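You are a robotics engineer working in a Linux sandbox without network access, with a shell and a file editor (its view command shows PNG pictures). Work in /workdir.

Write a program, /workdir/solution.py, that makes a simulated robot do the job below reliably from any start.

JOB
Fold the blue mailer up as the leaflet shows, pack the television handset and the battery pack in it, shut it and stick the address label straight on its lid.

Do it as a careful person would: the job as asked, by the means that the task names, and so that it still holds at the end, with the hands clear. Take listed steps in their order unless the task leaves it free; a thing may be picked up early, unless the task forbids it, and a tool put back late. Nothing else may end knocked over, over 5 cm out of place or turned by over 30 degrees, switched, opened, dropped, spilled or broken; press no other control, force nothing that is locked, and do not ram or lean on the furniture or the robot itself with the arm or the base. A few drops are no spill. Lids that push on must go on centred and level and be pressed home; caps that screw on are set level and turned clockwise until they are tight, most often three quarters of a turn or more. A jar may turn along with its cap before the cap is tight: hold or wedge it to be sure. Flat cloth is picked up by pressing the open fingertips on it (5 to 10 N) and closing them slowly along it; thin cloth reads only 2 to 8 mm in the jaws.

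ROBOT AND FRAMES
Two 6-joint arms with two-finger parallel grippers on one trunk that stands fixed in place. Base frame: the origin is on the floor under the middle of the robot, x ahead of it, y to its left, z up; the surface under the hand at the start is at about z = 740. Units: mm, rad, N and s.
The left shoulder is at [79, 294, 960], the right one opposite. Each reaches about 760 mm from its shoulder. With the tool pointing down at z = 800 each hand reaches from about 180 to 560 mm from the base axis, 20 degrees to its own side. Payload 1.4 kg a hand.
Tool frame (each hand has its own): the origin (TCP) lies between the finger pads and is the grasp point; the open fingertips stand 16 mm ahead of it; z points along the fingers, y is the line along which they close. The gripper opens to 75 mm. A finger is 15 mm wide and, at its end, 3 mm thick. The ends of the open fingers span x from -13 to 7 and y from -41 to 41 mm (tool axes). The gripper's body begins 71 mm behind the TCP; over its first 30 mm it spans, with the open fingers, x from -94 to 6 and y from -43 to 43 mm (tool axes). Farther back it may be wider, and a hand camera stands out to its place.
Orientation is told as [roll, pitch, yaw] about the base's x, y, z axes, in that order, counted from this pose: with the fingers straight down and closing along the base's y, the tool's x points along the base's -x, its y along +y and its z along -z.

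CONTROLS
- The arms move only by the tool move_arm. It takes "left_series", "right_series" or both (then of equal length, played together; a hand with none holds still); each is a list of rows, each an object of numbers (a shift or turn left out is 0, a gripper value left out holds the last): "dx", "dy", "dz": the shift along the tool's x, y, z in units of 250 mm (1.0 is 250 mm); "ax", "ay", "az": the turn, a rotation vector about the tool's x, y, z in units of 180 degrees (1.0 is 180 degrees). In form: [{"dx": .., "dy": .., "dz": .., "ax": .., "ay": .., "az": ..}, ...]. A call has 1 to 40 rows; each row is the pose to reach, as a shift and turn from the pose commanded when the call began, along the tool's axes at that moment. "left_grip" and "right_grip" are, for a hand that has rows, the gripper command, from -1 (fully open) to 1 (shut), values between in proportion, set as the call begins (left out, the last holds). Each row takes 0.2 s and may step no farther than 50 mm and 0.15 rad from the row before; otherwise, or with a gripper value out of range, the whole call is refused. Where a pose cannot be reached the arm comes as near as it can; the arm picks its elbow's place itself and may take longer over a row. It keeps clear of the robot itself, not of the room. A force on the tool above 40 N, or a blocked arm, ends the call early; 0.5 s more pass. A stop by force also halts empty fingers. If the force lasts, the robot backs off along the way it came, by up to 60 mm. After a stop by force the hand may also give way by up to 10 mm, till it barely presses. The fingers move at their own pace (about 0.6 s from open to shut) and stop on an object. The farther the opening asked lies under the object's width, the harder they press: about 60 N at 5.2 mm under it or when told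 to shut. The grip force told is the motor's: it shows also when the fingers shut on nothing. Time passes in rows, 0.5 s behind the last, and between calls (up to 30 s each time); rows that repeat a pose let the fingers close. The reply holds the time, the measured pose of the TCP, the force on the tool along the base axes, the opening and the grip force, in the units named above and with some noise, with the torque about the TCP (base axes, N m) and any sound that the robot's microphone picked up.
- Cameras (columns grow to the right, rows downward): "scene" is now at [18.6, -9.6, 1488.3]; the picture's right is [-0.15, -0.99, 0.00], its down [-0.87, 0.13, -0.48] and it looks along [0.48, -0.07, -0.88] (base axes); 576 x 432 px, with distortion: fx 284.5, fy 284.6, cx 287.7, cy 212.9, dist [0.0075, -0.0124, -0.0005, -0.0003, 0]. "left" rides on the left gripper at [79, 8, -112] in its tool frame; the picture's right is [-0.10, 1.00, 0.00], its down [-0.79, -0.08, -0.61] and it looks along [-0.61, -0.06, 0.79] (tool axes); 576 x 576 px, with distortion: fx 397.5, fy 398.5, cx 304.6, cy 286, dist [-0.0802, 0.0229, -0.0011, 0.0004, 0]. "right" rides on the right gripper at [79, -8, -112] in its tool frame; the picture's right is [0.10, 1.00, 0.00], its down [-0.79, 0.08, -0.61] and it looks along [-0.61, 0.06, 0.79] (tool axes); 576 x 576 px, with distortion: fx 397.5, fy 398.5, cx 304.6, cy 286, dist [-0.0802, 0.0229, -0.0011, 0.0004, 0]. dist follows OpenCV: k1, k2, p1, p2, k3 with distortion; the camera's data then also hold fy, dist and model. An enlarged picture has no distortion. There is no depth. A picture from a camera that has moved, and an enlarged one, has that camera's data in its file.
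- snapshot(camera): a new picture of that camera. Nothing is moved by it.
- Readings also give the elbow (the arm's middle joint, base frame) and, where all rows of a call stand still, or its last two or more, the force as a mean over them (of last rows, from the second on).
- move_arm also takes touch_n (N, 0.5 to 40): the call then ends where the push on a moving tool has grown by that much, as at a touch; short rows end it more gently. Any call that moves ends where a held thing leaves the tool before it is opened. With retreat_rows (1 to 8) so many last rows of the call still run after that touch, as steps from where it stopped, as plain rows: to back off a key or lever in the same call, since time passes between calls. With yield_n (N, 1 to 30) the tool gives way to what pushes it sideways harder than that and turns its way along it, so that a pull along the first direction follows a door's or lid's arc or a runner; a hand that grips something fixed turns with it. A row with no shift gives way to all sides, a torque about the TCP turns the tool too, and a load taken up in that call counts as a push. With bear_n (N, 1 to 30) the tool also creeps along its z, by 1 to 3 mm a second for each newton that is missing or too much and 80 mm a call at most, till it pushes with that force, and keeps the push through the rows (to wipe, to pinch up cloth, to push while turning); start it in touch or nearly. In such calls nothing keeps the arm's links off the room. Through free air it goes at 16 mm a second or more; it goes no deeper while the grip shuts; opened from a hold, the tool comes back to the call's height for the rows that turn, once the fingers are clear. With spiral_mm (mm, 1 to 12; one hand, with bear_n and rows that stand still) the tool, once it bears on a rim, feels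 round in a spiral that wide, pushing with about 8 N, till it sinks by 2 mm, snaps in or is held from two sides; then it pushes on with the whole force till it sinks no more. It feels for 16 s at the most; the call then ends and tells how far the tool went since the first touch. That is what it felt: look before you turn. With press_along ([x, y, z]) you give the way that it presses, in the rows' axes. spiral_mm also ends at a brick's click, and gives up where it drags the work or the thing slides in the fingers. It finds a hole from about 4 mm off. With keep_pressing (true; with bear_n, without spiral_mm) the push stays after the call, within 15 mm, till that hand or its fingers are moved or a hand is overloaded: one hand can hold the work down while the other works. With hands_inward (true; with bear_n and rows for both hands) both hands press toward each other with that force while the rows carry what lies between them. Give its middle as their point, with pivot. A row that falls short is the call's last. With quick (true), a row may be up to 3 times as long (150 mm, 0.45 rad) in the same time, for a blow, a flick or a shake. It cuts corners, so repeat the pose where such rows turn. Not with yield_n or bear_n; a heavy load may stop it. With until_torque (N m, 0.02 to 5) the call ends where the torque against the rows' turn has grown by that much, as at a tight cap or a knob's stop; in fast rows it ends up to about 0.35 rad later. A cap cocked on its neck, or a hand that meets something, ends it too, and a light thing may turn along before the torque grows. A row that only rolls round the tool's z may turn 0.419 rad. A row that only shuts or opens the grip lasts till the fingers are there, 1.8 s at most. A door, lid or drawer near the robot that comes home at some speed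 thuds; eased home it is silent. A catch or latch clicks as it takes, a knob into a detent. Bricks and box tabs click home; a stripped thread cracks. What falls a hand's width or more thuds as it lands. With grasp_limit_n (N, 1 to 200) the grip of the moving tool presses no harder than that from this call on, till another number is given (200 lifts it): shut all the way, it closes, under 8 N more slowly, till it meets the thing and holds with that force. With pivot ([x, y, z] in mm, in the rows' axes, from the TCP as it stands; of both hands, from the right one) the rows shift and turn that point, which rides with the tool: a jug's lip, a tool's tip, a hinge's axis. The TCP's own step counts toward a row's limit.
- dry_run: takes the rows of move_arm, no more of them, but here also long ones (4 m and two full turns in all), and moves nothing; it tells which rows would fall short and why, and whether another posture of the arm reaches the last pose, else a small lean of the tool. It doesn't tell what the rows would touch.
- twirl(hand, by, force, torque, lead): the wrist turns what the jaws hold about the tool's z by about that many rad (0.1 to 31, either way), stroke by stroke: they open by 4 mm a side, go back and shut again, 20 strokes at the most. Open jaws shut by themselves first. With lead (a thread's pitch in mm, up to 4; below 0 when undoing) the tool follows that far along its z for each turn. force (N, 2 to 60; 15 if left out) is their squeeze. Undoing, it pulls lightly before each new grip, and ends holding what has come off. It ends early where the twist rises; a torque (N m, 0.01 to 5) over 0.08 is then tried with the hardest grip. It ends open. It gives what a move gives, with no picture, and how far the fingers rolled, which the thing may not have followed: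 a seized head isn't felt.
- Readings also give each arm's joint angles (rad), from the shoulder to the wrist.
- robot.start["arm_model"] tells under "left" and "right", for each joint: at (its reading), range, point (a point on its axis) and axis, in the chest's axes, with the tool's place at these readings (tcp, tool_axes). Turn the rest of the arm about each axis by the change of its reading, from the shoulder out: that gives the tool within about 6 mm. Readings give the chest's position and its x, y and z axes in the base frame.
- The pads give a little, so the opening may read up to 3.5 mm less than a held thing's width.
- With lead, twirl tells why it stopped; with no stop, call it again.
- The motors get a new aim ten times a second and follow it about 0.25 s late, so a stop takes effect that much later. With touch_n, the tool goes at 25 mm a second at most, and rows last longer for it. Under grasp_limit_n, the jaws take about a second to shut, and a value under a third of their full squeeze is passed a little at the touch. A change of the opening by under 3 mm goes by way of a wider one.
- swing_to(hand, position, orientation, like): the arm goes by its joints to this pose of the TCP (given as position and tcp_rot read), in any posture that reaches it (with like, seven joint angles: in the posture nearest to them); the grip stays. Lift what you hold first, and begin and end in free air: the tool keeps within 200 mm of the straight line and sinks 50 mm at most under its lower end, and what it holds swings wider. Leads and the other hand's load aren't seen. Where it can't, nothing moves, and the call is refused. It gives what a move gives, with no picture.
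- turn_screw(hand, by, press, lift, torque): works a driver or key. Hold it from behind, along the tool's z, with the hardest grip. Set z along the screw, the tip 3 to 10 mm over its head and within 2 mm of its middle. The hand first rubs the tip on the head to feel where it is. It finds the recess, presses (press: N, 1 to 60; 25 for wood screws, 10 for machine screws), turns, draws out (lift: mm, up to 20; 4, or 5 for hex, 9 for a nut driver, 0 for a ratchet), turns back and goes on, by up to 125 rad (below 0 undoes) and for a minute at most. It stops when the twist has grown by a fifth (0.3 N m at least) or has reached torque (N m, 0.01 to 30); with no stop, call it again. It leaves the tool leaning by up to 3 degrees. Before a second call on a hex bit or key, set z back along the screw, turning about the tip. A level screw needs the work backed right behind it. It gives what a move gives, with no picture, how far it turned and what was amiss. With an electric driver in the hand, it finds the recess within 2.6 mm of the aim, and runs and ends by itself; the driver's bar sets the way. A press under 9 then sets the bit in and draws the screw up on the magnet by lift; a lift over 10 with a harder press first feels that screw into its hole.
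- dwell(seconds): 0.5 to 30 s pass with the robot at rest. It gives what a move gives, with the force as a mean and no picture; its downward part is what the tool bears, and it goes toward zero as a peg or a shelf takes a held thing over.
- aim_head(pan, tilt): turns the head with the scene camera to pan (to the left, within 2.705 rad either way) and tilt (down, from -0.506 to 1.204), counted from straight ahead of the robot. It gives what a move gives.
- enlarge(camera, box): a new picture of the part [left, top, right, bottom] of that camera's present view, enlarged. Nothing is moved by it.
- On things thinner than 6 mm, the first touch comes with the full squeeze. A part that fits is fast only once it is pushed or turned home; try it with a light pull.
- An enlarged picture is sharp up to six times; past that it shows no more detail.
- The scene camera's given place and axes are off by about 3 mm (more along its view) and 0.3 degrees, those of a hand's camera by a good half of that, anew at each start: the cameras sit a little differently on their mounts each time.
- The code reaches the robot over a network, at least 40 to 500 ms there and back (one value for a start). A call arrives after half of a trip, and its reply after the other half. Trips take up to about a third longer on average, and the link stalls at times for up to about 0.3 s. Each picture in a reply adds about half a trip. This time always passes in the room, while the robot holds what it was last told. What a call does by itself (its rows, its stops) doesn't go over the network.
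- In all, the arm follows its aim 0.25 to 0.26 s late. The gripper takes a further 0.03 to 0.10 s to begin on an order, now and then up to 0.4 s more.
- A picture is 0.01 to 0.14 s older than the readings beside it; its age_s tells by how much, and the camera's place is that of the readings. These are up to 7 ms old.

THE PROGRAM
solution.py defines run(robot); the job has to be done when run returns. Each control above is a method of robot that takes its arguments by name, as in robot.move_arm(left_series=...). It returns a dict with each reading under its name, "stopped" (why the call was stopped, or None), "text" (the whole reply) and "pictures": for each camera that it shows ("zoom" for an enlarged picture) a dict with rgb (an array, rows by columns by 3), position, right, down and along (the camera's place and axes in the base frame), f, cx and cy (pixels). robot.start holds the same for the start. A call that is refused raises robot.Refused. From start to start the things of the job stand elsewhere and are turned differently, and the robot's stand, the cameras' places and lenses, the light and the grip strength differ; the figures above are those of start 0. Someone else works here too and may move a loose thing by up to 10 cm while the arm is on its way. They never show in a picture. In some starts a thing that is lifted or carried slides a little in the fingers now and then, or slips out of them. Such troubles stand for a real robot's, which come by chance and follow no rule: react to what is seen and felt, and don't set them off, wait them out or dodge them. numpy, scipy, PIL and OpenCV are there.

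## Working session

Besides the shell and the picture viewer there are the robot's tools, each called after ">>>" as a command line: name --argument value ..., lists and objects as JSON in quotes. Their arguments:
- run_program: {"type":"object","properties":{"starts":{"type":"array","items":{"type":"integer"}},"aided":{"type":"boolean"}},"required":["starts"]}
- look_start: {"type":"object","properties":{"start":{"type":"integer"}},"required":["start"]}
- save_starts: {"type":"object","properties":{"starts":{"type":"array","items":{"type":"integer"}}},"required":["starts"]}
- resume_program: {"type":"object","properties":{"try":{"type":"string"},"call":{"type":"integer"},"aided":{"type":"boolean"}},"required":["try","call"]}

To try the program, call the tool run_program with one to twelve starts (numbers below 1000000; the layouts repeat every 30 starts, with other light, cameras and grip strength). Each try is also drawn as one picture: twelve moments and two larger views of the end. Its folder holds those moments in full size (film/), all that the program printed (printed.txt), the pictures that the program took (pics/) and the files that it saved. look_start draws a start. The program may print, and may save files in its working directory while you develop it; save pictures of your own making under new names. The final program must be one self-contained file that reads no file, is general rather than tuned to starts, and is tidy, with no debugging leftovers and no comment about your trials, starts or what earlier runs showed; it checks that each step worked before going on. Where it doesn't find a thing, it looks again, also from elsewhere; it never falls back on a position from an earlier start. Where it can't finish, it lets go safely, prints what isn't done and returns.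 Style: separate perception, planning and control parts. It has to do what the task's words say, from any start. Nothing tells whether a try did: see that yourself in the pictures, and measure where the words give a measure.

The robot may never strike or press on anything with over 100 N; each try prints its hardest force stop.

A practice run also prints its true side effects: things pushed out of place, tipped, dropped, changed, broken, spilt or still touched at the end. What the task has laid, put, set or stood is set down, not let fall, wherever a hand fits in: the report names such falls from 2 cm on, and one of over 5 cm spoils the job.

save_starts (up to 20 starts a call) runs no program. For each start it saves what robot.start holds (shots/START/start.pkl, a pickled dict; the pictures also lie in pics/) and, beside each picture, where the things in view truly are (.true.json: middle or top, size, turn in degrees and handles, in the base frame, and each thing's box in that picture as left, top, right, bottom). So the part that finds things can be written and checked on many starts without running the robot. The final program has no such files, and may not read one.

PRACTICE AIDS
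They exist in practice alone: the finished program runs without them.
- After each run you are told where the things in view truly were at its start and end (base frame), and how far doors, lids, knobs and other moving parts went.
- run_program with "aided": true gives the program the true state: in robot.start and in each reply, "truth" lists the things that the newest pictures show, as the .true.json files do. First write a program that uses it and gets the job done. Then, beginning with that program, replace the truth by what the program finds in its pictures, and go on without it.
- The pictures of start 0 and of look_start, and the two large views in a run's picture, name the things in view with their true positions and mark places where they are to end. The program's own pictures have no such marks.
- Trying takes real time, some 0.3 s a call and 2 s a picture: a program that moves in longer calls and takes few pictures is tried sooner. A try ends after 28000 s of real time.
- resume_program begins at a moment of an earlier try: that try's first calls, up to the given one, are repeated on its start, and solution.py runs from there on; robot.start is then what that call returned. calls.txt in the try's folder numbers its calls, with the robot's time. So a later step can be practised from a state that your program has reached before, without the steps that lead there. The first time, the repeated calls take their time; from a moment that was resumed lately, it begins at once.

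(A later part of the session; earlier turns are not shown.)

```bash
cd /workdir; wc -l src/*.py dev/*.py; cat src/c_planning.py
```

```text
   207 src/a_geometry.py
   278 src/b_perception.py
   152 src/b_things.py
   253 src/b_tray.py
   473 src/c_planning.py
   266 src/d_control.py
   175 src/e_job.py
   251 src/f_walls.py
   200 src/g_pack.py
    70 src/h_label.py
   203 src/i_run.py
    12 dev/a1.py
    39 dev/a2.py
    29 dev/a3.py
    20 dev/a4.py
    13 dev/a5.py
    54 dev/aided.py
    25 dev/blank.py
     8 dev/build.py
    56 dev/clear.py
    92 dev/ctl.py
   114 dev/dev.py
    19 dev/e1.py
    44 dev/e10.py
    32 dev/e11.py
    23 dev/e12.py
    17 dev/e2.py
    20 dev/e3.py
    26 dev/e4.py
    27 dev/e5.py
    25 dev/e6.py
    24 dev/e7.py
    22 dev/e8.py
    23 dev/e9.py
    23 dev/fit_hull.py
    50 dev/fit_hull2.py
    51 dev/h.py
    25 dev/kin.py
    17 dev/l1.py
    22 dev/ld.py
    88 dev/lib.py
    23 dev/oracle.py
    11 dev/r1.py
    11 dev/r10.py
    25 dev/r11.py
    26 dev/r12.py
     4 dev/r13.py
    17 dev/r14.py
    19 dev/r15.py
    12 dev/r2.py
    15 dev/r3.py
    25 dev/r4.py
    11 dev/r5.py
    21 dev/r6.py
    23 dev/r7.py
     6 dev/r8.py
    14 dev/r9.py
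    15 dev/sheet.py
   173 dev/sim.py
     8 dev/sub.py
    19 dev/util.py
     6 dev/zs.py
  4052 total


# ======================================================================================
# Planning: where the fingers go to fold, pack and label
# ======================================================================================

TIP = vec(1, 0, 16)         # the end of the shut fingers in the tool's frame
OPEN = 75.0
SHOULDER = vec(79, 294)     # the left one
TABLE_FRICTION = 0.45
CREASE_GIVES = 15.0         # the angle from which a fresh crease keeps some of its fold
CREASE_MOMENT = 1.1         # N mm for each mm of a crease, once it gives
FRONT_EDGE = vec(-26, -114.5)
FLAT_PLACE = Place(300, 70, -90)    # where the flat blank is clear of the trunk and the leaflet
WORK_PLACE = Place(407, 70, -90)    # where the mailer is folded once its lid is off the table
WING_PLACES = {RIGHT: Place(400, 50, -92), LEFT: Place(400, -30, -88)}   # where a hand can turn a wing
LID_PLACES = {RIGHT: Place(400, 70, -122), LEFT: Place(400, -50, -58)}   # where it can straddle the lid
SHUT_PLACE = Place(390, 10, -92)
WING_FOLD = 110.0           # how far a wing is turned before it is pressed flat
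FLAP_FOLD = 116.0           # how far the tuck flap is creased
FLAT_GAP = 12.0             # the opening at which a wing is squeezed onto the lid
TUCK_GAP = 56.0             # the opening at which the fingers straddle the flap's crease
TABS = 2                    # of each side wall
WALL_STOP = 139.0           # how far a wall folds before its ears meet the card


@dataclass
class Way:
    """A pose of the tool, told by where its point `at` is, and the push it exerts there."""
    point: np.ndarray
    axes: np.ndarray
    force: np.ndarray = field(default_factory=lambda: np.zeros(3))
    at: np.ndarray = field(default_factory=TIP.copy)
    rows: int = 1

    @property
    def tcp(self):
        return self.point - self.axes @ self.at

    def moved(self, shift=0.0, force=(0, 0, 0), rows=1):
        return Way(self.point + shift, self.axes, vec(*force), self.at, rows)

    def toward(self, other, share):
        point = self.tcp + self.axes @ other.at
        return Way(point + (other.point - point) * share,
                   self.axes @ rotation(rotvec(self.axes.T @ other.axes) * share),
                   self.force + (other.force - self.force) * share, other.at)


def tool(camera, lean=0.0, toward=None):
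    """Tool axes with the camera on the given side and the fingers leaning `toward`."""
    camera = unit(camera)
    axes = np.column_stack([camera, np.cross(-UP, camera), -UP])
    return turn(unit(np.cross(-UP, camera if toward is None else toward)), lean) @ axes


def leading(axes, direction):
    """The point of the shut fingers' end that is foremost in a direction."""
    x, y, _ = direction @ axes
    return TIP + vec(7 * np.tanh(6 * x), 3 * np.tanh(6 * y), 0)


def crease_length(name):
    panel = PANELS[name]
    on_hinge = np.abs((panel.outline - panel.hinge) @ np.cross(panel.axis, UP)) < 0.5
    return np.ptp(panel.outline[on_hinge] @ panel.axis)


def lever_of(name, point):
    """How far a point (u, v) of a panel is from the panel's crease."""
    panel = PANELS[name]
    return abs((vec(*point, 0) - panel.hinge) @ np.cross(panel.axis, UP))


def rest_after(angle):
    """The angle to which a crease springs back after a brief fold."""
    return 0.55 * (angle - CREASE_GIVES)


def crease_moment(name, angle, rest):
    """What a crease pushes back with (N mm): a spring up to its farthest fold, then it gives."""
    farthest = CREASE_GIVES + max(rest / 0.55, rest)
    share = np.clip((angle - rest) / (farthest - rest), 0, 1)
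    return crease_length(name) * share * CREASE_MOMENT


@dataclass
class Mailer:
    place: Place
    angles: dict

    def way(self, point, axes, force=(0, 0, 0), at=TIP, rows=1):
        """A way given in the mailer's frame."""
        frame = self.place.axes
        return Way(self.place.world(point), frame @ axes, frame @ vec(*force), vec(*at), rows)

    def bent(self, changes):
        return Mailer(self.place, {**self.angles, **changes})

    def slope(self, name, edge):
        """How far a panel's free edge has risen from the table, as an angle."""
        rise = folded(self.angles, name, (*edge, 0))[2] / lever_of(name, edge)
        return np.degrees(np.arcsin(np.clip(rise, 0, 1)))

    def push(self, name, point, angle, axes, load=1.0, clear=0.0, at=None):
        """The fingers on the outside of a panel (`clear` mm off it), folding it to an angle."""
        frame, shift = panel_frames({**self.angles, name: angle})[name]
        flat = vec(*point, -clear)
        force = load * crease_moment(name, angle, self.angles[name]) / lever_of(name, point)
        normal = frame @ UP
        return self.way(frame @ flat + shift, axes, normal * force,
                        leading(axes, normal) if at is None else at)

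    def push_edge(self, name, edge, angle, axes, thrust, overlap=0.0, gap=0.0, load=1.0):
        """A finger's back on a panel's free edge, thrusting it toward its crease as it rises.

        The finger reaches `overlap` mm past the edge; once the panel leans away from the finger,
        it is the tip that pushes, on the panel's face.
        """
        frame = panel_frames({**self.angles, name: angle})[name][0]
        flat_inward = np.cross(PANELS[name].axis, UP)
        inward, normal = frame @ flat_inward, frame @ UP
        ahead = np.sign(flat_inward @ axes[:, 1])
        tip = leading(axes, flat_inward) + vec(0, ahead * gap / 2, 0)
        shaft = unit(vec(0, ahead * 0.19, -1))
        if normal @ axes @ shaft < 0:
            return self.push(name, edge + flat_inward[:2] * overlap, angle, axes, load, at=tip)
        way = self.push(name, edge, angle, axes, load, at=tip + shaft * overlap)
        thrust *= min(normal @ axes @ shaft * 2, 1)
        return way.moved(force=way.force + self.place.axes @ inward * thrust)


def heading(degrees):
    return vec(cos(degrees), sin(degrees), 0)


def between(first, last, step=14.0):
    """Even steps after the first value, up to the last."""
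    return np.linspace(first, last, int(np.ceil(abs(last - first) / step)) + 1)[1:]


def prying(mailer, name, edge, slope, axes):
    """A finger that raises a panel by its edge; an inner wall bends at three creases."""
    mailer, thrust = mailer.bent({name: 0.0}), np.interp(slope, (25, 54), (9.5, 3))
    if name[0] == "inner":
        outer = np.interp(slope, (20, 54), (0, 12))
        slope = (slope - outer) / 2
        mailer = mailer.bent({("outer", name[1]): outer, ("top", name[1]): slope})
    return mailer.push_edge(name, edge, slope, axes, thrust)


def holding(mailer, side):
    """A hand that holds the base down, leaning in over its own side wall."""
    u, lean = (38, 30) if mailer.angles["outer", side] > 60 else (45, 33)
    return mailer.way((u * side, 0, CARD), tool(side * U, lean, -side * U), -15 * UP)


def resisting(holder, way):
    """A holding hand that takes up its share of the other hand's push."""
    return holder.moved(force=holder.force - 0.6 * way.force * (1, 1, 0))


def on_wing(mailer, wall, lid=0.0, load=1.0):
    """The right fingers shut on the right wing, holding the back wall and the lid at two angles."""
    wing = np.interp(wall, (0, 70), (48, 20))
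    frame, shift = panel_frames({"back": wall, "lid": lid, ("wing", RIGHT): wing})["wing", RIGHT]
    axes = frame @ turn(UP, 8) @ tool(-V, 90, -U)
    tip = frame @ vec(109, 176, CARD / 2) + shift
    moment = crease_moment("back", wall, mailer.angles["back"]) + 1
    moment += np.interp(wall, (WALL_STOP - 10, WALL_STOP + 7), (0, 200))
    force = (moment + crease_moment("lid", -lid, -mailer.angles["lid"])) / 61
    line = folded({"back": wall}, "back", (tip[0], 54 + moment / force, CARD / 2))
    return mailer.way(line, axes, force * load * turn(U, wall) @ UP, TIP + (line - tip) @ axes)


def tipping(mailer, angle):
    """The right fingers on the lid, tipping the blank back about its back crease."""
    point = folded(mailer.angles, "lid", (35, 165, CARD))
    return mailer.way(V * 54 + turn(U, -angle) @ (point - V * 54), tool(U, 30, V))


def at_front_wall(angle):
    """The axes of the left hand at the front wall: it leans outward, and over as the wall folds."""
    share = np.interp(angle, (55, 110), (0, 1))
    return turn(U, 29 + 10 * share) @ turn(V, -22) @ tool(heading(184 - 18 * share))


def behind_front_wall(mailer, angle, load=1.0):
    """The left fingers behind the front wall as it folds."""
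    thrust = load * np.interp(angle, (45, 70), (4, 0))
    way = mailer.push_edge("front", FRONT_EDGE, angle, at_front_wall(angle), thrust, 15, load=load)
    up_the_wall = mailer.place.axes @ vec(0, -cos(angle), sin(angle))
    return way.moved(force=way.force + load * np.interp(angle, (40, 60, 110, 135), (0, 1.5, 1.5, 0.75)) * up_the_wall)


def behind_ear(mailer, side, angle, load=1.0, clear=0.0):
    """The fingers under the lid's wing, pushing a back ear forward; its wall gives a little."""
    ear = ("back ear", side)
    wall = np.interp(angle - mailer.angles[ear], (0, 20), (mailer.angles["back"], 93))
    return mailer.bent({"back": wall}).push(ear, (side * 133, 76), angle, tool(-V, 58, -side * U), load, clear)


def on_ear(mailer, wall, side, angle):
    """The fingers shut on an ear from above, holding it at an angle and its wall near upright."""
    back, lean, upright = (1, 32, 88) if wall == "back" else (-1, 0, 85)
    stand = np.interp(angle, (20, 100), (mailer.angles[wall], upright))
    frame, shift = panel_frames({wall: stand, (wall + " ear", side): angle})[wall + " ear", side]
    camera, ahead = side * back * U, -back * V
    axes = turn(UP, -side * back * lean) @ np.column_stack([camera, np.cross(ahead, camera), ahead])
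    return mailer.way(frame @ vec(side * (127 - 2 * back), back * 83, CARD / 2) + shift, frame @ axes)


def at_side_wall(side, forward=4.0, inward=4.0):
    return turn(V, inward * side) @ tool(-V, forward, V)


# Strokes that roll a side wall: the opening, and for each way the inner fingertip's u and w,
# the hand's lean and the push's u and w.
WEDGE = (0, ((196, 54, 18, -3, 0), (188, 40, 38, -2.5, 0), (175, 21, 43, -2.5, 0), (161, 12, 43, -3, 0)))
LIFT = (0, ((150, 28, 40, -1.5, 1.5), (132, 44, 37, -2, 1), (108, 54, 37, -2.5, 0), (103, 72, 42, -2, 1),
            (94, 84, 50, -2, 0.5), (80, 82, 62, -2.5, -1), (70, 72, 70, -2.5, -2)))
STRADDLE = (62, ((134, 76, 40, 0, 0), (92, 78, 40, -1, 0), (56, 78, 38, -2.5, 0)))
TUCK = ((56, ((50, 66, 25, -2.5, -2),)), (50, ((52, 53, 10, -1.5, -3),)),
        (45, ((55, 40, 3, 0, -2),)), (34, ((66, 28, 0, 0, -2),)), (20, ((80, 25, 0, 0, -2),)))


def rolling(mailer, side, stroke):
    gap, ways = stroke
    return [mailer.way((side * u, 0, w), at_side_wall(side, np.interp(u, (111, 186), (13, 4)), lean),
                       (side * out, 0, up), TIP + vec(0, side * (gap / 2 + 1), 0), 3)
            for u, w, lean, out, up in ways]


def ironing(mailer, side, inward, press, rows=3, lean=71.0):
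    """The back of the lower finger on the ridge of a raised side wall."""
    return mailer.way((94 * side, 0, 64), at_side_wall(side, 10, lean), (-inward * side, 0, -press),
                      TIP + vec(0, -7.2 * side, -24), rows)


def pinching(mailer, side, height, push, rows=5):
    """The fingers on both faces of a rolled side wall, pushing down."""
    return mailer.way((95 * side, -4, height), at_side_wall(side, 13, 0), -push * UP, rows=rows)


# How a thing is packed: its widths across the axes that may be gripped, the fingers' pitch, the
# camera's heading in the mailer's frame, the v at which it is lowered and laid down, and its roll.
PACKING = {HANDSET: ({0: HANDSET.width}, 0, 180, 10, 30, 15),
           BATTERY: ({90: BATTERY.length}, 12, 270, -17, -30, 0)}
WIDTHS = {HANDSET: {0: HANDSET.width}, BATTERY: {0: BATTERY.width, 90: BATTERY.length}}
Grasp = namedtuple("Grasp", "camera pitch width")


def grasps(place, across, pitches):
    """Grasps of a lying thing, given its widths across some of its axes, least leaning first."""
    options = [Grasp((place.yaw + axis + half) % 360, pitch, width) for pitch in pitches
               for axis, width in across.items() for half in (0, 180)]
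    return sorted(options, key=lambda g: 2 * abs(g.pitch) + 0.3 * abs(g.camera - 170) + g.width)


def on_thing(point, grasp, height=0.0):
    """The fingers astride a thing whose underside is at a point or some way above it."""
    side = heading(grasp.camera)
    axes = tool(side, grasp.pitch, -side)
    lowest = 7 if grasp.pitch >= 0 else -9
    return Way(point + (lowest - 1) * side + (3 + height) * UP, axes, at=TIP + lowest * U)


def carrying(points, grasp, camera):
    """Ways through points, with the camera going round by the robot's side to a new heading."""
    lengths = np.cumsum(np.linalg.norm(np.diff(points, axis=0)[:, :2], axis=1)) + 1
    lengths = np.r_[0, lengths] / lengths[-1]
    shares = np.unique(np.r_[lengths, 0.35, 0.7])
    return [on_thing(vec(*(np.interp(share, lengths, axis) for axis in np.transpose(points))),
                     grasp._replace(camera=grasp.camera + (camera - grasp.camera) * share))
            for share in shares]


def on_side_wall(mailer, side, height=40.0):
    """The fingers on both faces of a locked side wall, clear of the lid."""
    return mailer.way((95 * side, -8, height), at_side_wall(side, 32, 0))


def on_flap(mailer, angle, load=1.0):
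    """The right fingers shut on the tuck flap from its side; the lid goes back as it folds."""
    rest = mailer.angles["lid"]
    lid = rest + load * np.interp(angle, (30, FLAP_FOLD), (0, 1)) * (27 - mailer.angles["back"] - rest)
    frame, shift = panel_frames({**mailer.angles, "lid": lid, "flap": angle})["flap"]
    return mailer.way(frame @ vec(54, 238, CARD / 2) + shift, frame @ at_lid_edge(RIGHT, 32))


def at_lid_edge(side, skew):
    """Tool axes, in the flat blank's frame, of fingers that come at the lid from one side."""
    return turn(UP, skew * side) @ tool(-V, 90, -side * U)


def on_raised_wing(mailer, side, angle):
    """The fingers shut on a wing of the raised lid."""
    frame, shift = panel_frames({**mailer.angles, ("wing", side): angle})["wing", side]
    return mailer.way(frame @ vec(112 * side, 176, CARD / 2) + shift, frame @ at_lid_edge(side, 6))


def astride_lid(mailer, side, ahead, height, gap, push=0.0):
    """One finger behind the lid and the other over its inside, `ahead` mm past a wing's crease."""
    frame, shift = panel_frames(mailer.angles)["lid"]
    return mailer.way(frame @ vec((87 - ahead) * side, 165, height) + shift, frame @ at_lid_edge(side, 16),
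                      -side * U * push, TIP + vec(0, side * gap / 2, 0), 2)


def on_lid(mailer, slope, point, load=1.0, clear=0.0):
    """The left fingers on the outside of the lid, which they bring over to a slope."""
    wall = np.interp(load * (slope - mailer.angles["back"] - mailer.angles["lid"]), (0, 20),
                     (mailer.angles["back"], 91))
    axes = tool(-V, np.interp(slope, (60, 150), (70, 45)), U)
    return mailer.bent({"back": wall}).push("lid", point, slope - wall, axes, load, clear)


def on_wall_top(mailer, side, v):
    """A finger laid across a side wall's top, where it holds the tray down clear of the lid."""
    axes = turn(UP, -20 * side) @ tool(-V, 68, -side * U)
    return mailer.way((98 * side, v, 63), axes, -16 * UP, TIP + vec(0, -4.4 * side, -7.5))


def astride_flap(mailer, slope, angle, lever, load=1.0, press=0.0):
    """The right hand's front fingertip on the tuck flap and its other fingertip on the lid."""
    angles = {"back": 90, "lid": slope - 90, "flap": angle}
    frames = panel_frames(angles)
    front, corner = folded(angles, "flap", (22, 220 + lever, 0)), folded(angles, "lid", (22, 220, 0))
    along = -frames["lid"][0] @ V
    foot = corner + along * ((front - corner) @ along)
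    back = foot + along * np.sqrt(TUCK_GAP ** 2 - np.sum((front - foot) ** 2))
    across = unit(front - back)
    force = frames["lid"][0] @ UP * press
    if load:
        force += frames["flap"][0] @ UP * load * crease_moment("flap", angle, mailer.angles["flap"]) / lever
    return mailer.way((front + back) / 2, np.column_stack([U, across, np.cross(U, across)]), force)


LabelGrasp = namedtuple("LabelGrasp", "camera pitch skew shift", defaults=[0.0])
LABEL_SPOT = vec(22, 0, 61)         # the label's middle on the shut lid, as the leaflet shows it
LABEL_FREE = 67.0                   # how much of the label stands out of the fingers


def label_grasps():
    """Grasps of the label's free end, each with a place for the box; the easiest come first."""
    places = (SHUT_PLACE, Place(395, -15, -75), Place(395, -25, -58), Place(395, -30, -42))
    options = [(LabelGrasp(camera, pitch, skew), place) for camera in SIDES for pitch in (42, 50, 58)
               for skew in (0, 18, -18, 34, -34) for place in places]
    return sorted(options, key=lambda o: o[0].pitch + 0.3 * abs(o[0].skew) + 0.15 * (o[1].yaw + 92))


def at_label(grasp, pitch):
    """Tool axes of fingers that slope down along the label, one above it and one below."""
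    return tool(grasp.camera * U, 90 - pitch, V) @ turn(V, grasp.skew)


def on_label(label, grasp):
    """Ways to the label's free end: before it, astride it, lifting it, and shut on it."""
    frame, axes = Mailer(replace(label, yaw=label.yaw + 90), {}), at_label(grasp, grasp.pitch)
    along = vec(0, cos(grasp.pitch), -sin(grasp.pitch))
    astride, bend = vec(0, -28, LABEL.top), vec(0, -15, LABEL.top)
    return [frame.way(point, axes) for point in (astride - 45 * along, astride, astride + 7 * UP, bend - 10 * along)]


def laying_label(mailer, grasp, slope):
    """The fingers with the label, whose far end stays on the lid as its slope lessens."""
    chord = LABEL_FREE - 1.5 * (1 - slope / 46)
    point = vec(-grasp.shift * grasp.camera, LABEL.length / 2 - chord * cos(slope), 3 + chord * sin(slope))
    return mailer.way(LABEL_SPOT + point, at_label(grasp, 42))


def rubbing(mailer, label):
    """The left hand that holds the shut box, and the right one's lanes over the label."""
    holder = Way(mailer.place.world((-76, 0, LABEL_SPOT[2])), tool(-U, 38, -V), -12 * UP)
    lanes = [(u * (-1) ** index, v) for index, v in enumerate((34, 17, 0, -17, -34)) for u in (-22, 22)]
    return holder, [Way(mailer.place.world((label.x + u, label.y + v, LABEL_SPOT[2])), tool(-U, 20, V), -4 * UP)
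                    for u, v in lanes]


def route(start, goal, hindrance, low, cell):
    """Places through which the flat blank slides to a goal over the least hindrance."""
    radius, yaws = int(310 / cell), goal.yaw + np.arange(0, 360, 10.0)
    padded = np.pad(hindrance.astype(np.float32), radius)
    x, y = (low[i] + cell * np.arange(hindrance.shape[i]) for i in range(2))
    rows, columns = (x > 245) & (x < 485), (y > -205) & (y < 155)
    masks = [blank_mask(yaw, cell, radius).astype(np.float32) for yaw in yaws]
    toll = 1 + np.array([cv2.matchTemplate(padded, mask, cv2.TM_CCORR)[rows][:, columns] for mask in masks]).clip(0)
    nodes = np.stack(np.meshgrid(yaws, x[rows], y[columns], indexing="ij"), -1).reshape(-1, 3)
    index = np.arange(toll.size).reshape(toll.shape)
    graph = sparse.csr_matrix((toll.size, toll.size))
    for step in list(np.ndindex(3, 3, 3))[:13]:
        step = np.array(step) - 1
        a, b = (grid[:, 1:-1, 1:-1].ravel() for grid in (index, np.roll(index, step, (0, 1, 2))))
        cost = np.linalg.norm(step * (2.5, 1, 1)) * (toll.ravel()[a] + toll.ravel()[b])
        graph += sparse.csr_matrix((cost, (a, b)), graph.shape)
    inner = index[:, 1:-1, 1:-1].ravel()
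    first, last = (inner[(np.abs(wrap(nodes[inner, 0] - p.yaw))
                          + np.abs(nodes[inner, 1:] - (p.x, p.y)).sum(1)).argmin()]
                   for p in (start, goal))
    toward, path = dijkstra(graph, False, last, True)[1], [first]
    while path[-1] != last:
        path.append(toward[path[-1]])
    places = [start] + [Place(*nodes[i, [1, 2, 0]]) for i in path[2:-1:2]] + [goal]
    turns = np.unwrap([place.yaw for place in places], period=360)
    return [replace(place, yaw=yaw) for place, yaw in zip(places, turns)]


def dragging(side, spot, splay):
    """The axes of a hand that presses on a spot, leaning so that friction does not wedge it down."""
    reach = np.linalg.norm(spot[:2] - SHOULDER * (1, -side))
    lean = np.interp(reach, (400, 600), (-14, 22)) + np.interp(spot[0], (205, 245), (-10, 0))
    return turn(V, -lean) @ tool(-side * V, splay, side * V)


def drag_points(path):
    """Two points of the blank that stay side by side and within reach along a path."""
    middle = Place(max(p.x for p in path), path[0].y, (path[0].yaw + path[-1].yaw) / 2)
    nearer = np.clip(middle.x - 420, 0, 35)
    inside = cv2.erode(blank_mask(0, 1.0, 300), np.ones((37, 37)))
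    points = {}
    for side in SIDES:
        trials = [middle.axes.T @ vec(-nearer, -y * side, CARD) for y in range(135, 60, -5)]
        points[side] = next((p for p in trials if inside[int(p[0]) + 300, int(p[1]) + 300]),
                            trials[-1])
    return points


def viewing(point, target):
    """A way at a point from which the hand's camera has the target in view."""
    away = (point - target) * (1, 1, 0) - vec(90, 0, 0)
    pitch = np.degrees(np.arctan2(np.linalg.norm(away), point[2] - target[2] + 128))
    return Way(point, tool(away, np.clip(pitch - 38, 0, 25), -unit(away)))


def first_stations(place):
    """Pairs of poses from which both hands see the blank, wherever it lies."""
    return [{side: viewing(vec(x, -y * side, TABLE + height), place.world(V * 60))
             for side in SIDES} for x, y, height in ((390, 230, 130), (300, 130, 120), (250, 240, 190))]


def working_stations(place):
    """Pairs of poses like those of the folding, from which the hands see the blank."""
    mailer = Mailer(replace(WORK_PLACE, x=place.x + 65), {})

    def poses(side):
        out = side * U
        return [mailer.way((150 * side, 0, 110), tool(out - 0.2 * V, 10, -out)),
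                mailer.way((130 * side, -20, 120), tool(-0.8 * out - 0.6 * V, 35)),
                mailer.way((100 * side, -60, 110), tool(-V, 40, -out)),
                mailer.way((110 * side, -90, 120), tool(0.5 * out - V, 20, V - 0.5 * out))]
    return [dict(zip(SIDES, pair)) for pair in zip(*map(poses, SIDES))]


def watching(place, side):
    """A pose beside the mailer from which the hand's camera sees all of it."""
    frame = Place(np.clip(place.x, 345, 430), np.clip(place.y, -60, 70), -90)
    out, lean = (230, 50) if side == RIGHT else (208, 42)
    return Mailer(frame, {}).way((out * side, -40, 130), tool(-V, lean, -side * U))


def in_the_way(thing, place):
    """Whether a thing lies where the blank and the hands will need the table."""
    return any(x < 610 and y < 335 for x, y, _ in place.world(corners(thing)))


def free_spot(thing, others, reachable):
    """Where a thing is laid aside: within easy reach, and clear of the other things."""
    def room(spot):
        gaps = [np.abs(place.world(corners(other) * share)[:, :2] - spot) - corners(thing)[0, :2]
                for other, place in others.items() for share in (0, 0.5, 1)]
        return reachable(vec(*spot, TABLE)), min([45] + [gap.max(1).min() for gap in gaps])

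    spots = [vec(x, y) for y in (378, 425) for x in (335, 385, 435, 475)]
    return max(spots if thing is HANDSET else spots[3::-1] + spots[4:], key=room)
```

```bash
cd /workdir; cat src/g_pack.py src/h_label.py
```

```text
    # ---- packing ----

    def choose_grasp(self, place, across, pitches):
        hand = self.hands[LEFT]
        return next((grasp for grasp in grasps(place, across, pitches)
                     if hand.slack(on_thing(place.origin, grasp)) > 6), None)

    def take(self, thing, place, across, pitches):
        """Go down to a thing, looking on the way, and grip it; tell its place and the grasp."""
        heights = [115, 42]
        for _ in range(6):
            grasp = self.choose_grasp(place, across, pitches)
            if grasp is None:
                raise Setback(f"the {thing.name} is out of reach")
            way = on_thing(place.origin, grasp)
            if not heights:
                break
            self.go({LEFT: [self.overhead(LEFT, way, heights[0])]}, {LEFT: OPEN}, step=45, free=True)
            seen = self.locate_closely(thing, place)
            if seen is None:
                raise Setback(f"the {thing.name} is no longer where it was")
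            heights = heights[1:] if seen.distance(place) < 30 else [115, 42]
            place = seen
        else:
            raise Setback(f"the {thing.name} does not lie still")
        self.go({LEFT: [way.moved(UP * 24), way.moved(rows=3)]}, {LEFT: min(grasp.width + 24, OPEN)})
        self.go({LEFT: [way.moved(rows=5)]}, {LEFT: 0}, grasp_limit_n=40)
        if abs(self.hands[LEFT].gap + 1.5 - grasp.width) > 4.5:
            self.let_go(OPEN)
            raise Setback(f"the fingers missed the {thing.name}")
        self.carried = thing, grasp
        return place, grasp

    def let_go(self, gap):
        way, self.carried = self.hands[LEFT].way, None
        self.go({LEFT: [way.moved(rows=3)]}, {LEFT: min(gap, OPEN)}, grasp_limit_n=200)
        self.go({LEFT: [way.moved(-85 * way.axes @ UP)]})

    def stow(self, thing, place):
        """Lay a thing aside, within easy reach and out of the mailer's way."""
        place, grasp = self.take(thing, place, WIDTHS[thing], (0, 14, -14, 28, -26, 42, 54))
        self.lay_aside(place.world(UP * 42))

    def lay_aside(self, start):
        thing, grasp = self.carried
        others = {other: place for other, place in self.things.items()
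                  if other not in self.packed | {thing, LABEL}}
        spot = free_spot(thing, others,
                         lambda point: self.hands[LEFT].slack(on_thing(point, grasp._replace(camera=180))) > 3)
        ways = carrying([start, vec(*spot, TABLE + 42)], grasp, 180)
        down = ways[-1].moved(-UP * 42)
        self.go({LEFT: ways + [down.moved(UP * 6), down.moved(force=-3 * UP, rows=3)]}, step=35)
        self.let_go(grasp.width + 14)
        self.things[thing] = Place(*spot, 180 + 90 * (grasp.width == thing.length))

    def pack(self, thing, place):
        """The handset goes along the back wall and the battery pack in front of it."""
        mailer = self.mailer
        across, pitch, camera, first, last, roll = PACKING[thing]
        place, grasp = self.take(thing, place, across, (pitch,))
        points = [place.world(UP * 25), mailer.place.world((-150, first, 78)),
                  mailer.place.world((0, first, 78))]
        if mailer.place.local(place.origin)[1] > 30:
            points.insert(1, mailer.place.world((-230, 0, 45)))
        ways = carrying(points, grasp, (mailer.place.yaw + camera) % 360)
        lean = turn(mailer.place.axes @ U, roll)
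        above = replace(ways[-1], axes=lean @ ways[-1].axes)
        floor = UP * (CARD + thing.width / 2 * sin(roll) - 78)
        ahead = mailer.place.axes @ V * (last - first)
        self.go({LEFT: ways + [above.moved(rows=3)]}, step=35)
        self.go({LEFT: [above.moved(floor + UP * 26), above.moved(floor + UP * 24 + ahead, rows=3),
                        above.moved(floor + UP * 4 + ahead), above.moved(floor + ahead, -3 * UP, 3)]}, step=15)
        self.let_go(grasp.width + 9)

    # ---- the lid ----

    def grip_tray(self, side):
        mailer = self.mailer
        self.reach({side: on_side_wall(mailer, side, 80)}, {side: 44})
        self.go({side: [on_side_wall(mailer, side)]}, step=15)
        self.go({side: [on_side_wall(mailer, side).moved(rows=5)]}, {side: 0}, grasp_limit_n=40)
        if not 4 < self.hands[side].gap < 12:
            raise Setback("the fingers missed the tray's wall")
        self.holder = side

    def slide_tray(self, goal):
        place, side = self.mailer.place, self.holder
        start = vec(place.x, place.y, place.yaw)
        change = vec(goal.x - place.x, goal.y - place.y, wrap(goal.yaw - place.yaw))
        self.go({side: [on_side_wall(Mailer(Place(*start + change * share), {}), side).moved(force=-2 * UP)
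                        for share in (0, 0.25, 0.5, 0.75, 1)]}, step=20)
        self.mailer.place = goal
        DEV["place"] = goal  # DEV

    def release_tray(self):
        side, self.holder = self.holder, None
        self.go({side: [self.hands[side].way.moved(rows=3)]}, {side: 26}, grasp_limit_n=200)
        self.lift_off([side], 55)

    def bring_tray(self, goal, holder=None):
        """Slide the tray to a place, by a given hand that goes on holding it or else by either."""
        def ease(side):
            return (side in self.locked, min(self.hands[side].slack(on_side_wall(Mailer(place, {}), side, 80))
                                             for place in (self.mailer.place, goal)))

        if holder is not None and self.holder != holder and (self.holder or ease(holder)[1] < 6):
            return self.bring_tray(SHUT_PLACE)
        if self.holder is None:
            self.grip_tray(holder or max(SIDES, key=ease))
        self.slide_tray(goal)
        if holder is None:
            self.release_tray()

    def fold_flap(self):
        mailer, rest = self.mailer, self.mailer.angles["flap"]
        grip = on_flap(mailer, rest, 0)
        self.go({RIGHT: [grip.moved(-70 * grip.axes @ UP)]}, {RIGHT: 36}, step=45, free=True)
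        self.go({RIGHT: [grip]}, step=15)
        self.go({RIGHT: [grip.moved(rows=5)]}, {RIGHT: 0}, grasp_limit_n=25)
        self.go({RIGHT: [on_flap(mailer, angle) for angle in between(rest, FLAP_FOLD)]})
        self.body.wait(10)
        self.go({RIGHT: [on_flap(mailer, 90, 0.7), on_flap(mailer, 66, 0)]})
        self.go({}, {RIGHT: 18}, grasp_limit_n=200)
        free = self.hands[RIGHT].way
        self.go({RIGHT: [free.moved(-70 * free.axes @ UP)]}, free=True)

    def fold_wing(self, side):
        """Take a wing in the fingers and turn it past upright."""
        mailer, rest = self.mailer, self.mailer.angles["wing", side]
        grip = on_raised_wing(mailer, side, max(rest, 28))
        astride = grip.moved((on_raised_wing(mailer, side, rest).point - grip.point) * 1.5)
        self.go({side: [astride.moved(-55 * grip.axes @ UP)]}, {side: 46}, step=45, free=True)
        self.go({side: [astride]}, step=15)
        self.go({side: [grip.moved(rows=5)]}, {side: 0}, grasp_limit_n=25)
        self.go({side: [on_raised_wing(mailer, side, angle) for angle in between(max(rest, 28), WING_FOLD)]})
        self.body.wait(4)
        self.go({side: [on_raised_wing(mailer, side, angle) for angle in between(WING_FOLD, 58)]})
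        self.go({}, {side: 18}, grasp_limit_n=200)
        free = self.hands[side].way
        self.go({side: [free.moved(-70 * free.axes @ UP)]}, free=True)

    def flatten_wing(self, side):
        """Push a wing over with one finger, and squeeze it onto the lid with both."""
        mailer, name, holder = self.mailer, ("wing", side), self.hands[-side].way
        lever, rest = 33, mailer.angles[name]
        ways = [astride_lid(mailer, side, -lever * cos(angle), lever * sin(angle), 54,
                            0.6 * crease_moment(name, angle, rest) / lever)
                for angle in (rest, *between(rest, 100))]
        before = ways[0].moved(mailer.place.axes @ U * side * 22)
        outside = before.moved(-55 * before.axes @ UP)
        self.go({side: [outside]}, {side: 54}, step=45, free=True)
        self.go({side: [before] + ways, -side: [holder] + [resisting(holder, way) for way in ways]}, step=15)
        ways = [astride_lid(mailer, side, ahead, 33, 38, push) for ahead, push in ((14, 2), (32, 1.3))]
        self.body.insist({side: ways, -side: [resisting(holder, way) for way in ways]}, {side: 38}, step=15)
        self.body.insist({side: [astride_lid(mailer, side, 28, 1, 0).moved(rows=12)], -side: [holder]},
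                         {side: FLAT_GAP})
        self.body.insist({side: [astride_lid(mailer, side, 10, 36, 50), before, outside]}, {side: 54})

    def hold_tray(self, side, v):
        holder = on_wall_top(self.mailer, side, v)
        self.reach({side: holder.moved(UP * 14)}, {side: 0})
        self.bear({side: holder})
        return holder

    def crease_lid(self):
        """Bring the lid down with its wings inside and its flap outside, so that it stays low."""
        mailer, spot = self.mailer, (-18, 188)
        slope = mailer.angles["back"] + mailer.angles["lid"]
        start = on_lid(mailer, slope, spot, 0, 30)
        self.go({LEFT: [start.moved(mailer.place.axes @ U * -80)]}, {LEFT: 0}, step=45, free=True)
        self.hold_tray(RIGHT, 2)
        self.go({LEFT: [start] + [on_lid(mailer, a, spot) for a in between(slope, 171)]}, step=15)
        DEV.get("hook", lambda *_: 0)("over")  # DEV
        self.body.wait(12)
        clear = on_lid(mailer, 118, spot, 0, 6)
        self.go({LEFT: [on_lid(mailer, 150, spot, 0.4), on_lid(mailer, 130, spot, 0), clear,
                        clear.moved(-70 * clear.axes @ UP)]}, step=20)
        self.lift_off([RIGHT], 15)

    def tuck_flap(self):
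        """One hand guides the flap in behind the front wall, the other holds and then presses."""
        mailer, rest = self.mailer, self.mailer.angles["flap"]
        first = astride_flap(mailer, 140, rest, 36, 0).moved(mailer.place.axes @ vec(0, 8, 18))
        self.go({RIGHT: [first.moved(mailer.place.axes @ vec(70, 0, 30)), first.moved(UP * 28)]},
                {RIGHT: TUCK_GAP}, step=45, free=True)
        holder = self.hold_tray(LEFT, -12)
        ways = [first] + [astride_flap(mailer, 140, angle, np.interp(angle, (60, 100), (36, 43)), 0.8, 0.5)
                          for angle in (rest, *between(rest, 110, 10))]
        self.go({RIGHT: ways, LEFT: [resisting(holder, way) for way in ways]}, step=8)
        DEV.get("hook", lambda *_: 0)("pushed")  # DEV
        self.go({RIGHT: [astride_flap(mailer, *way) for way in
                         ((147, 112, 42, 0.8, 1), (154, 110, 37, 0.7, 1.5), (160, 103, 28, 0.4, 2))]}, step=4)
        DEV.get("hook", lambda *_: 0)("tucked")  # DEV
        self.go({RIGHT: [astride_flap(mailer, *way) for way in ((166, 92, 18, 0, 3), (172, 85, 7, 0, 4))]}, step=4)
        self.lift_off([LEFT], 45)
        self.go({RIGHT: [astride_flap(mailer, 180, 80, 0, 0, 12).moved(force=-12 * UP, rows=8)]})
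        DEV.get("hook", lambda *_: 0)("shut")  # DEV
        self.body.wait(10)
        self.lift_off([RIGHT])

    # ---- the label ----

    def choose_label_grasp(self, label):
        """A grasp that the right hand reaches both at the feeder and at the box, and the box's place."""
        slack = self.hands[RIGHT].slack
        for grasp, place in label_grasps():
            ways = on_label(label, grasp)
            ways += [ways[-1].moved(70 * UP)]
            ways += [laying_label(Mailer(replace(place, yaw=place.yaw + off), {}), grasp, slope)
                     for off in (-7, 7) for slope in (46, 10)]
            if all(slack(way) > 6 for way in ways):
                return grasp, place
        raise Setback("the label is out of reach")

    def turn_box(self, goal):
        goal = replace(goal, yaw=self.mailer.place.yaw + wrap(goal.yaw - self.mailer.place.yaw))
        self.slide([self.mailer.place, goal], {side: vec(76 * side, 0, LABEL_SPOT[2]) for side in SIDES}, 26)
        self.mailer.place = goal

    def take_label(self, label, grasp):
        before, astride, lifting, shut = on_label(label, grasp)
        self.go({RIGHT: [before.moved(UP * 40), before]}, {RIGHT: 40}, step=45, free=True)
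        self.go({RIGHT: [astride.moved(rows=3)]}, step=12)
        self.go({RIGHT: [lifting.moved(rows=2)]}, {RIGHT: 22})
        self.go({RIGHT: [shut.moved(rows=5)]}, {RIGHT: 0}, grasp_limit_n=200)
        self.go({RIGHT: [shut.moved(label.axes @ vec(24, 0, 75))]}, step=7)

    def straighten_label(self, grasp):
        """Hold the label over the lid, and tell the grasp as the head sees it."""
        hand, above = self.hands[RIGHT], laying_label(self.mailer, grasp, 46)
        self.go({RIGHT: [above.moved(UP * 45), above.moved(UP * 22)]}, free=True)
        picture = self.eyes.scene(Shape(self.mailer.place, self.mailer.angles).corners + 30 * UP)
        seen = label_in_hand(picture, hand.point(), hand.pose()[1] @ turn(V, -grasp.skew))
        DEV.get("held", lambda *_: 0)(self, picture, grasp, seen)  # DEV
        if seen is None:
            return grasp
        shift, turned = seen
        return grasp._replace(skew=grasp.skew - turned * (abs(turned) > 2.5), shift=np.clip(shift, -15, 15))

    def lay_label(self, grasp):
        """Set the label's far end on the lid, roll it down and pin it while the fingers leave."""
        mailer, back = self.mailer, self.mailer.place.axes @ -V
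        above = laying_label(mailer, grasp, 46)
        pin = mailer.way(LABEL_SPOT + vec(-8, 18, 0), tool(-U, 48, unit(U - 0.3 * V)))
        self.go({RIGHT: [above.moved(UP * 12)], LEFT: [pin.moved(mailer.place.axes @ vec(-110, 30, 60))]},
                {LEFT: 0}, free=True)
        self.go({RIGHT: [above] + [laying_label(mailer, grasp, slope) for slope in between(46, 11, 8)]}, step=5)
        self.go({LEFT: [pin.moved(UP * 22)]}, free=True)
        self.bear({LEFT: pin}, 7)
        way = self.hands[RIGHT].way
        self.body.insist({RIGHT: [way.moved(rows=3)]}, {RIGHT: 14})
        self.body.insist({RIGHT: [way.moved(back * 26), way.moved(back * 36 + UP * 25)]}, step=6)
        self.lift_off(SIDES, 35)

    def stick_label(self, grasp):
        label = self.things.pop(LABEL)
        self.go({RIGHT: [on_label(label, grasp)[0].moved(UP * 50)]}, {RIGHT: OPEN}, step=45, free=True)
        self.take_label(self.locate_closely(LABEL, label) or self.locate(LABEL), grasp)
        self.things.pop(LABEL, None)
        self.lay_label(self.straighten_label(grasp))

    def rub_label(self):
        """Hold the box and stroke the label down, lane by lane from its far end."""
        holder, ways = rubbing(self.mailer, self.label)
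        self.reach({LEFT: holder.moved(UP * 16), RIGHT: ways[0].moved(UP * 16)}, dict.fromkeys(SIDES, 0))
        self.bear({LEFT: holder, RIGHT: ways[0]})
        self.go({RIGHT: ways}, step=12)
        self.lift_off(SIDES)
        self.rubbed = True
```

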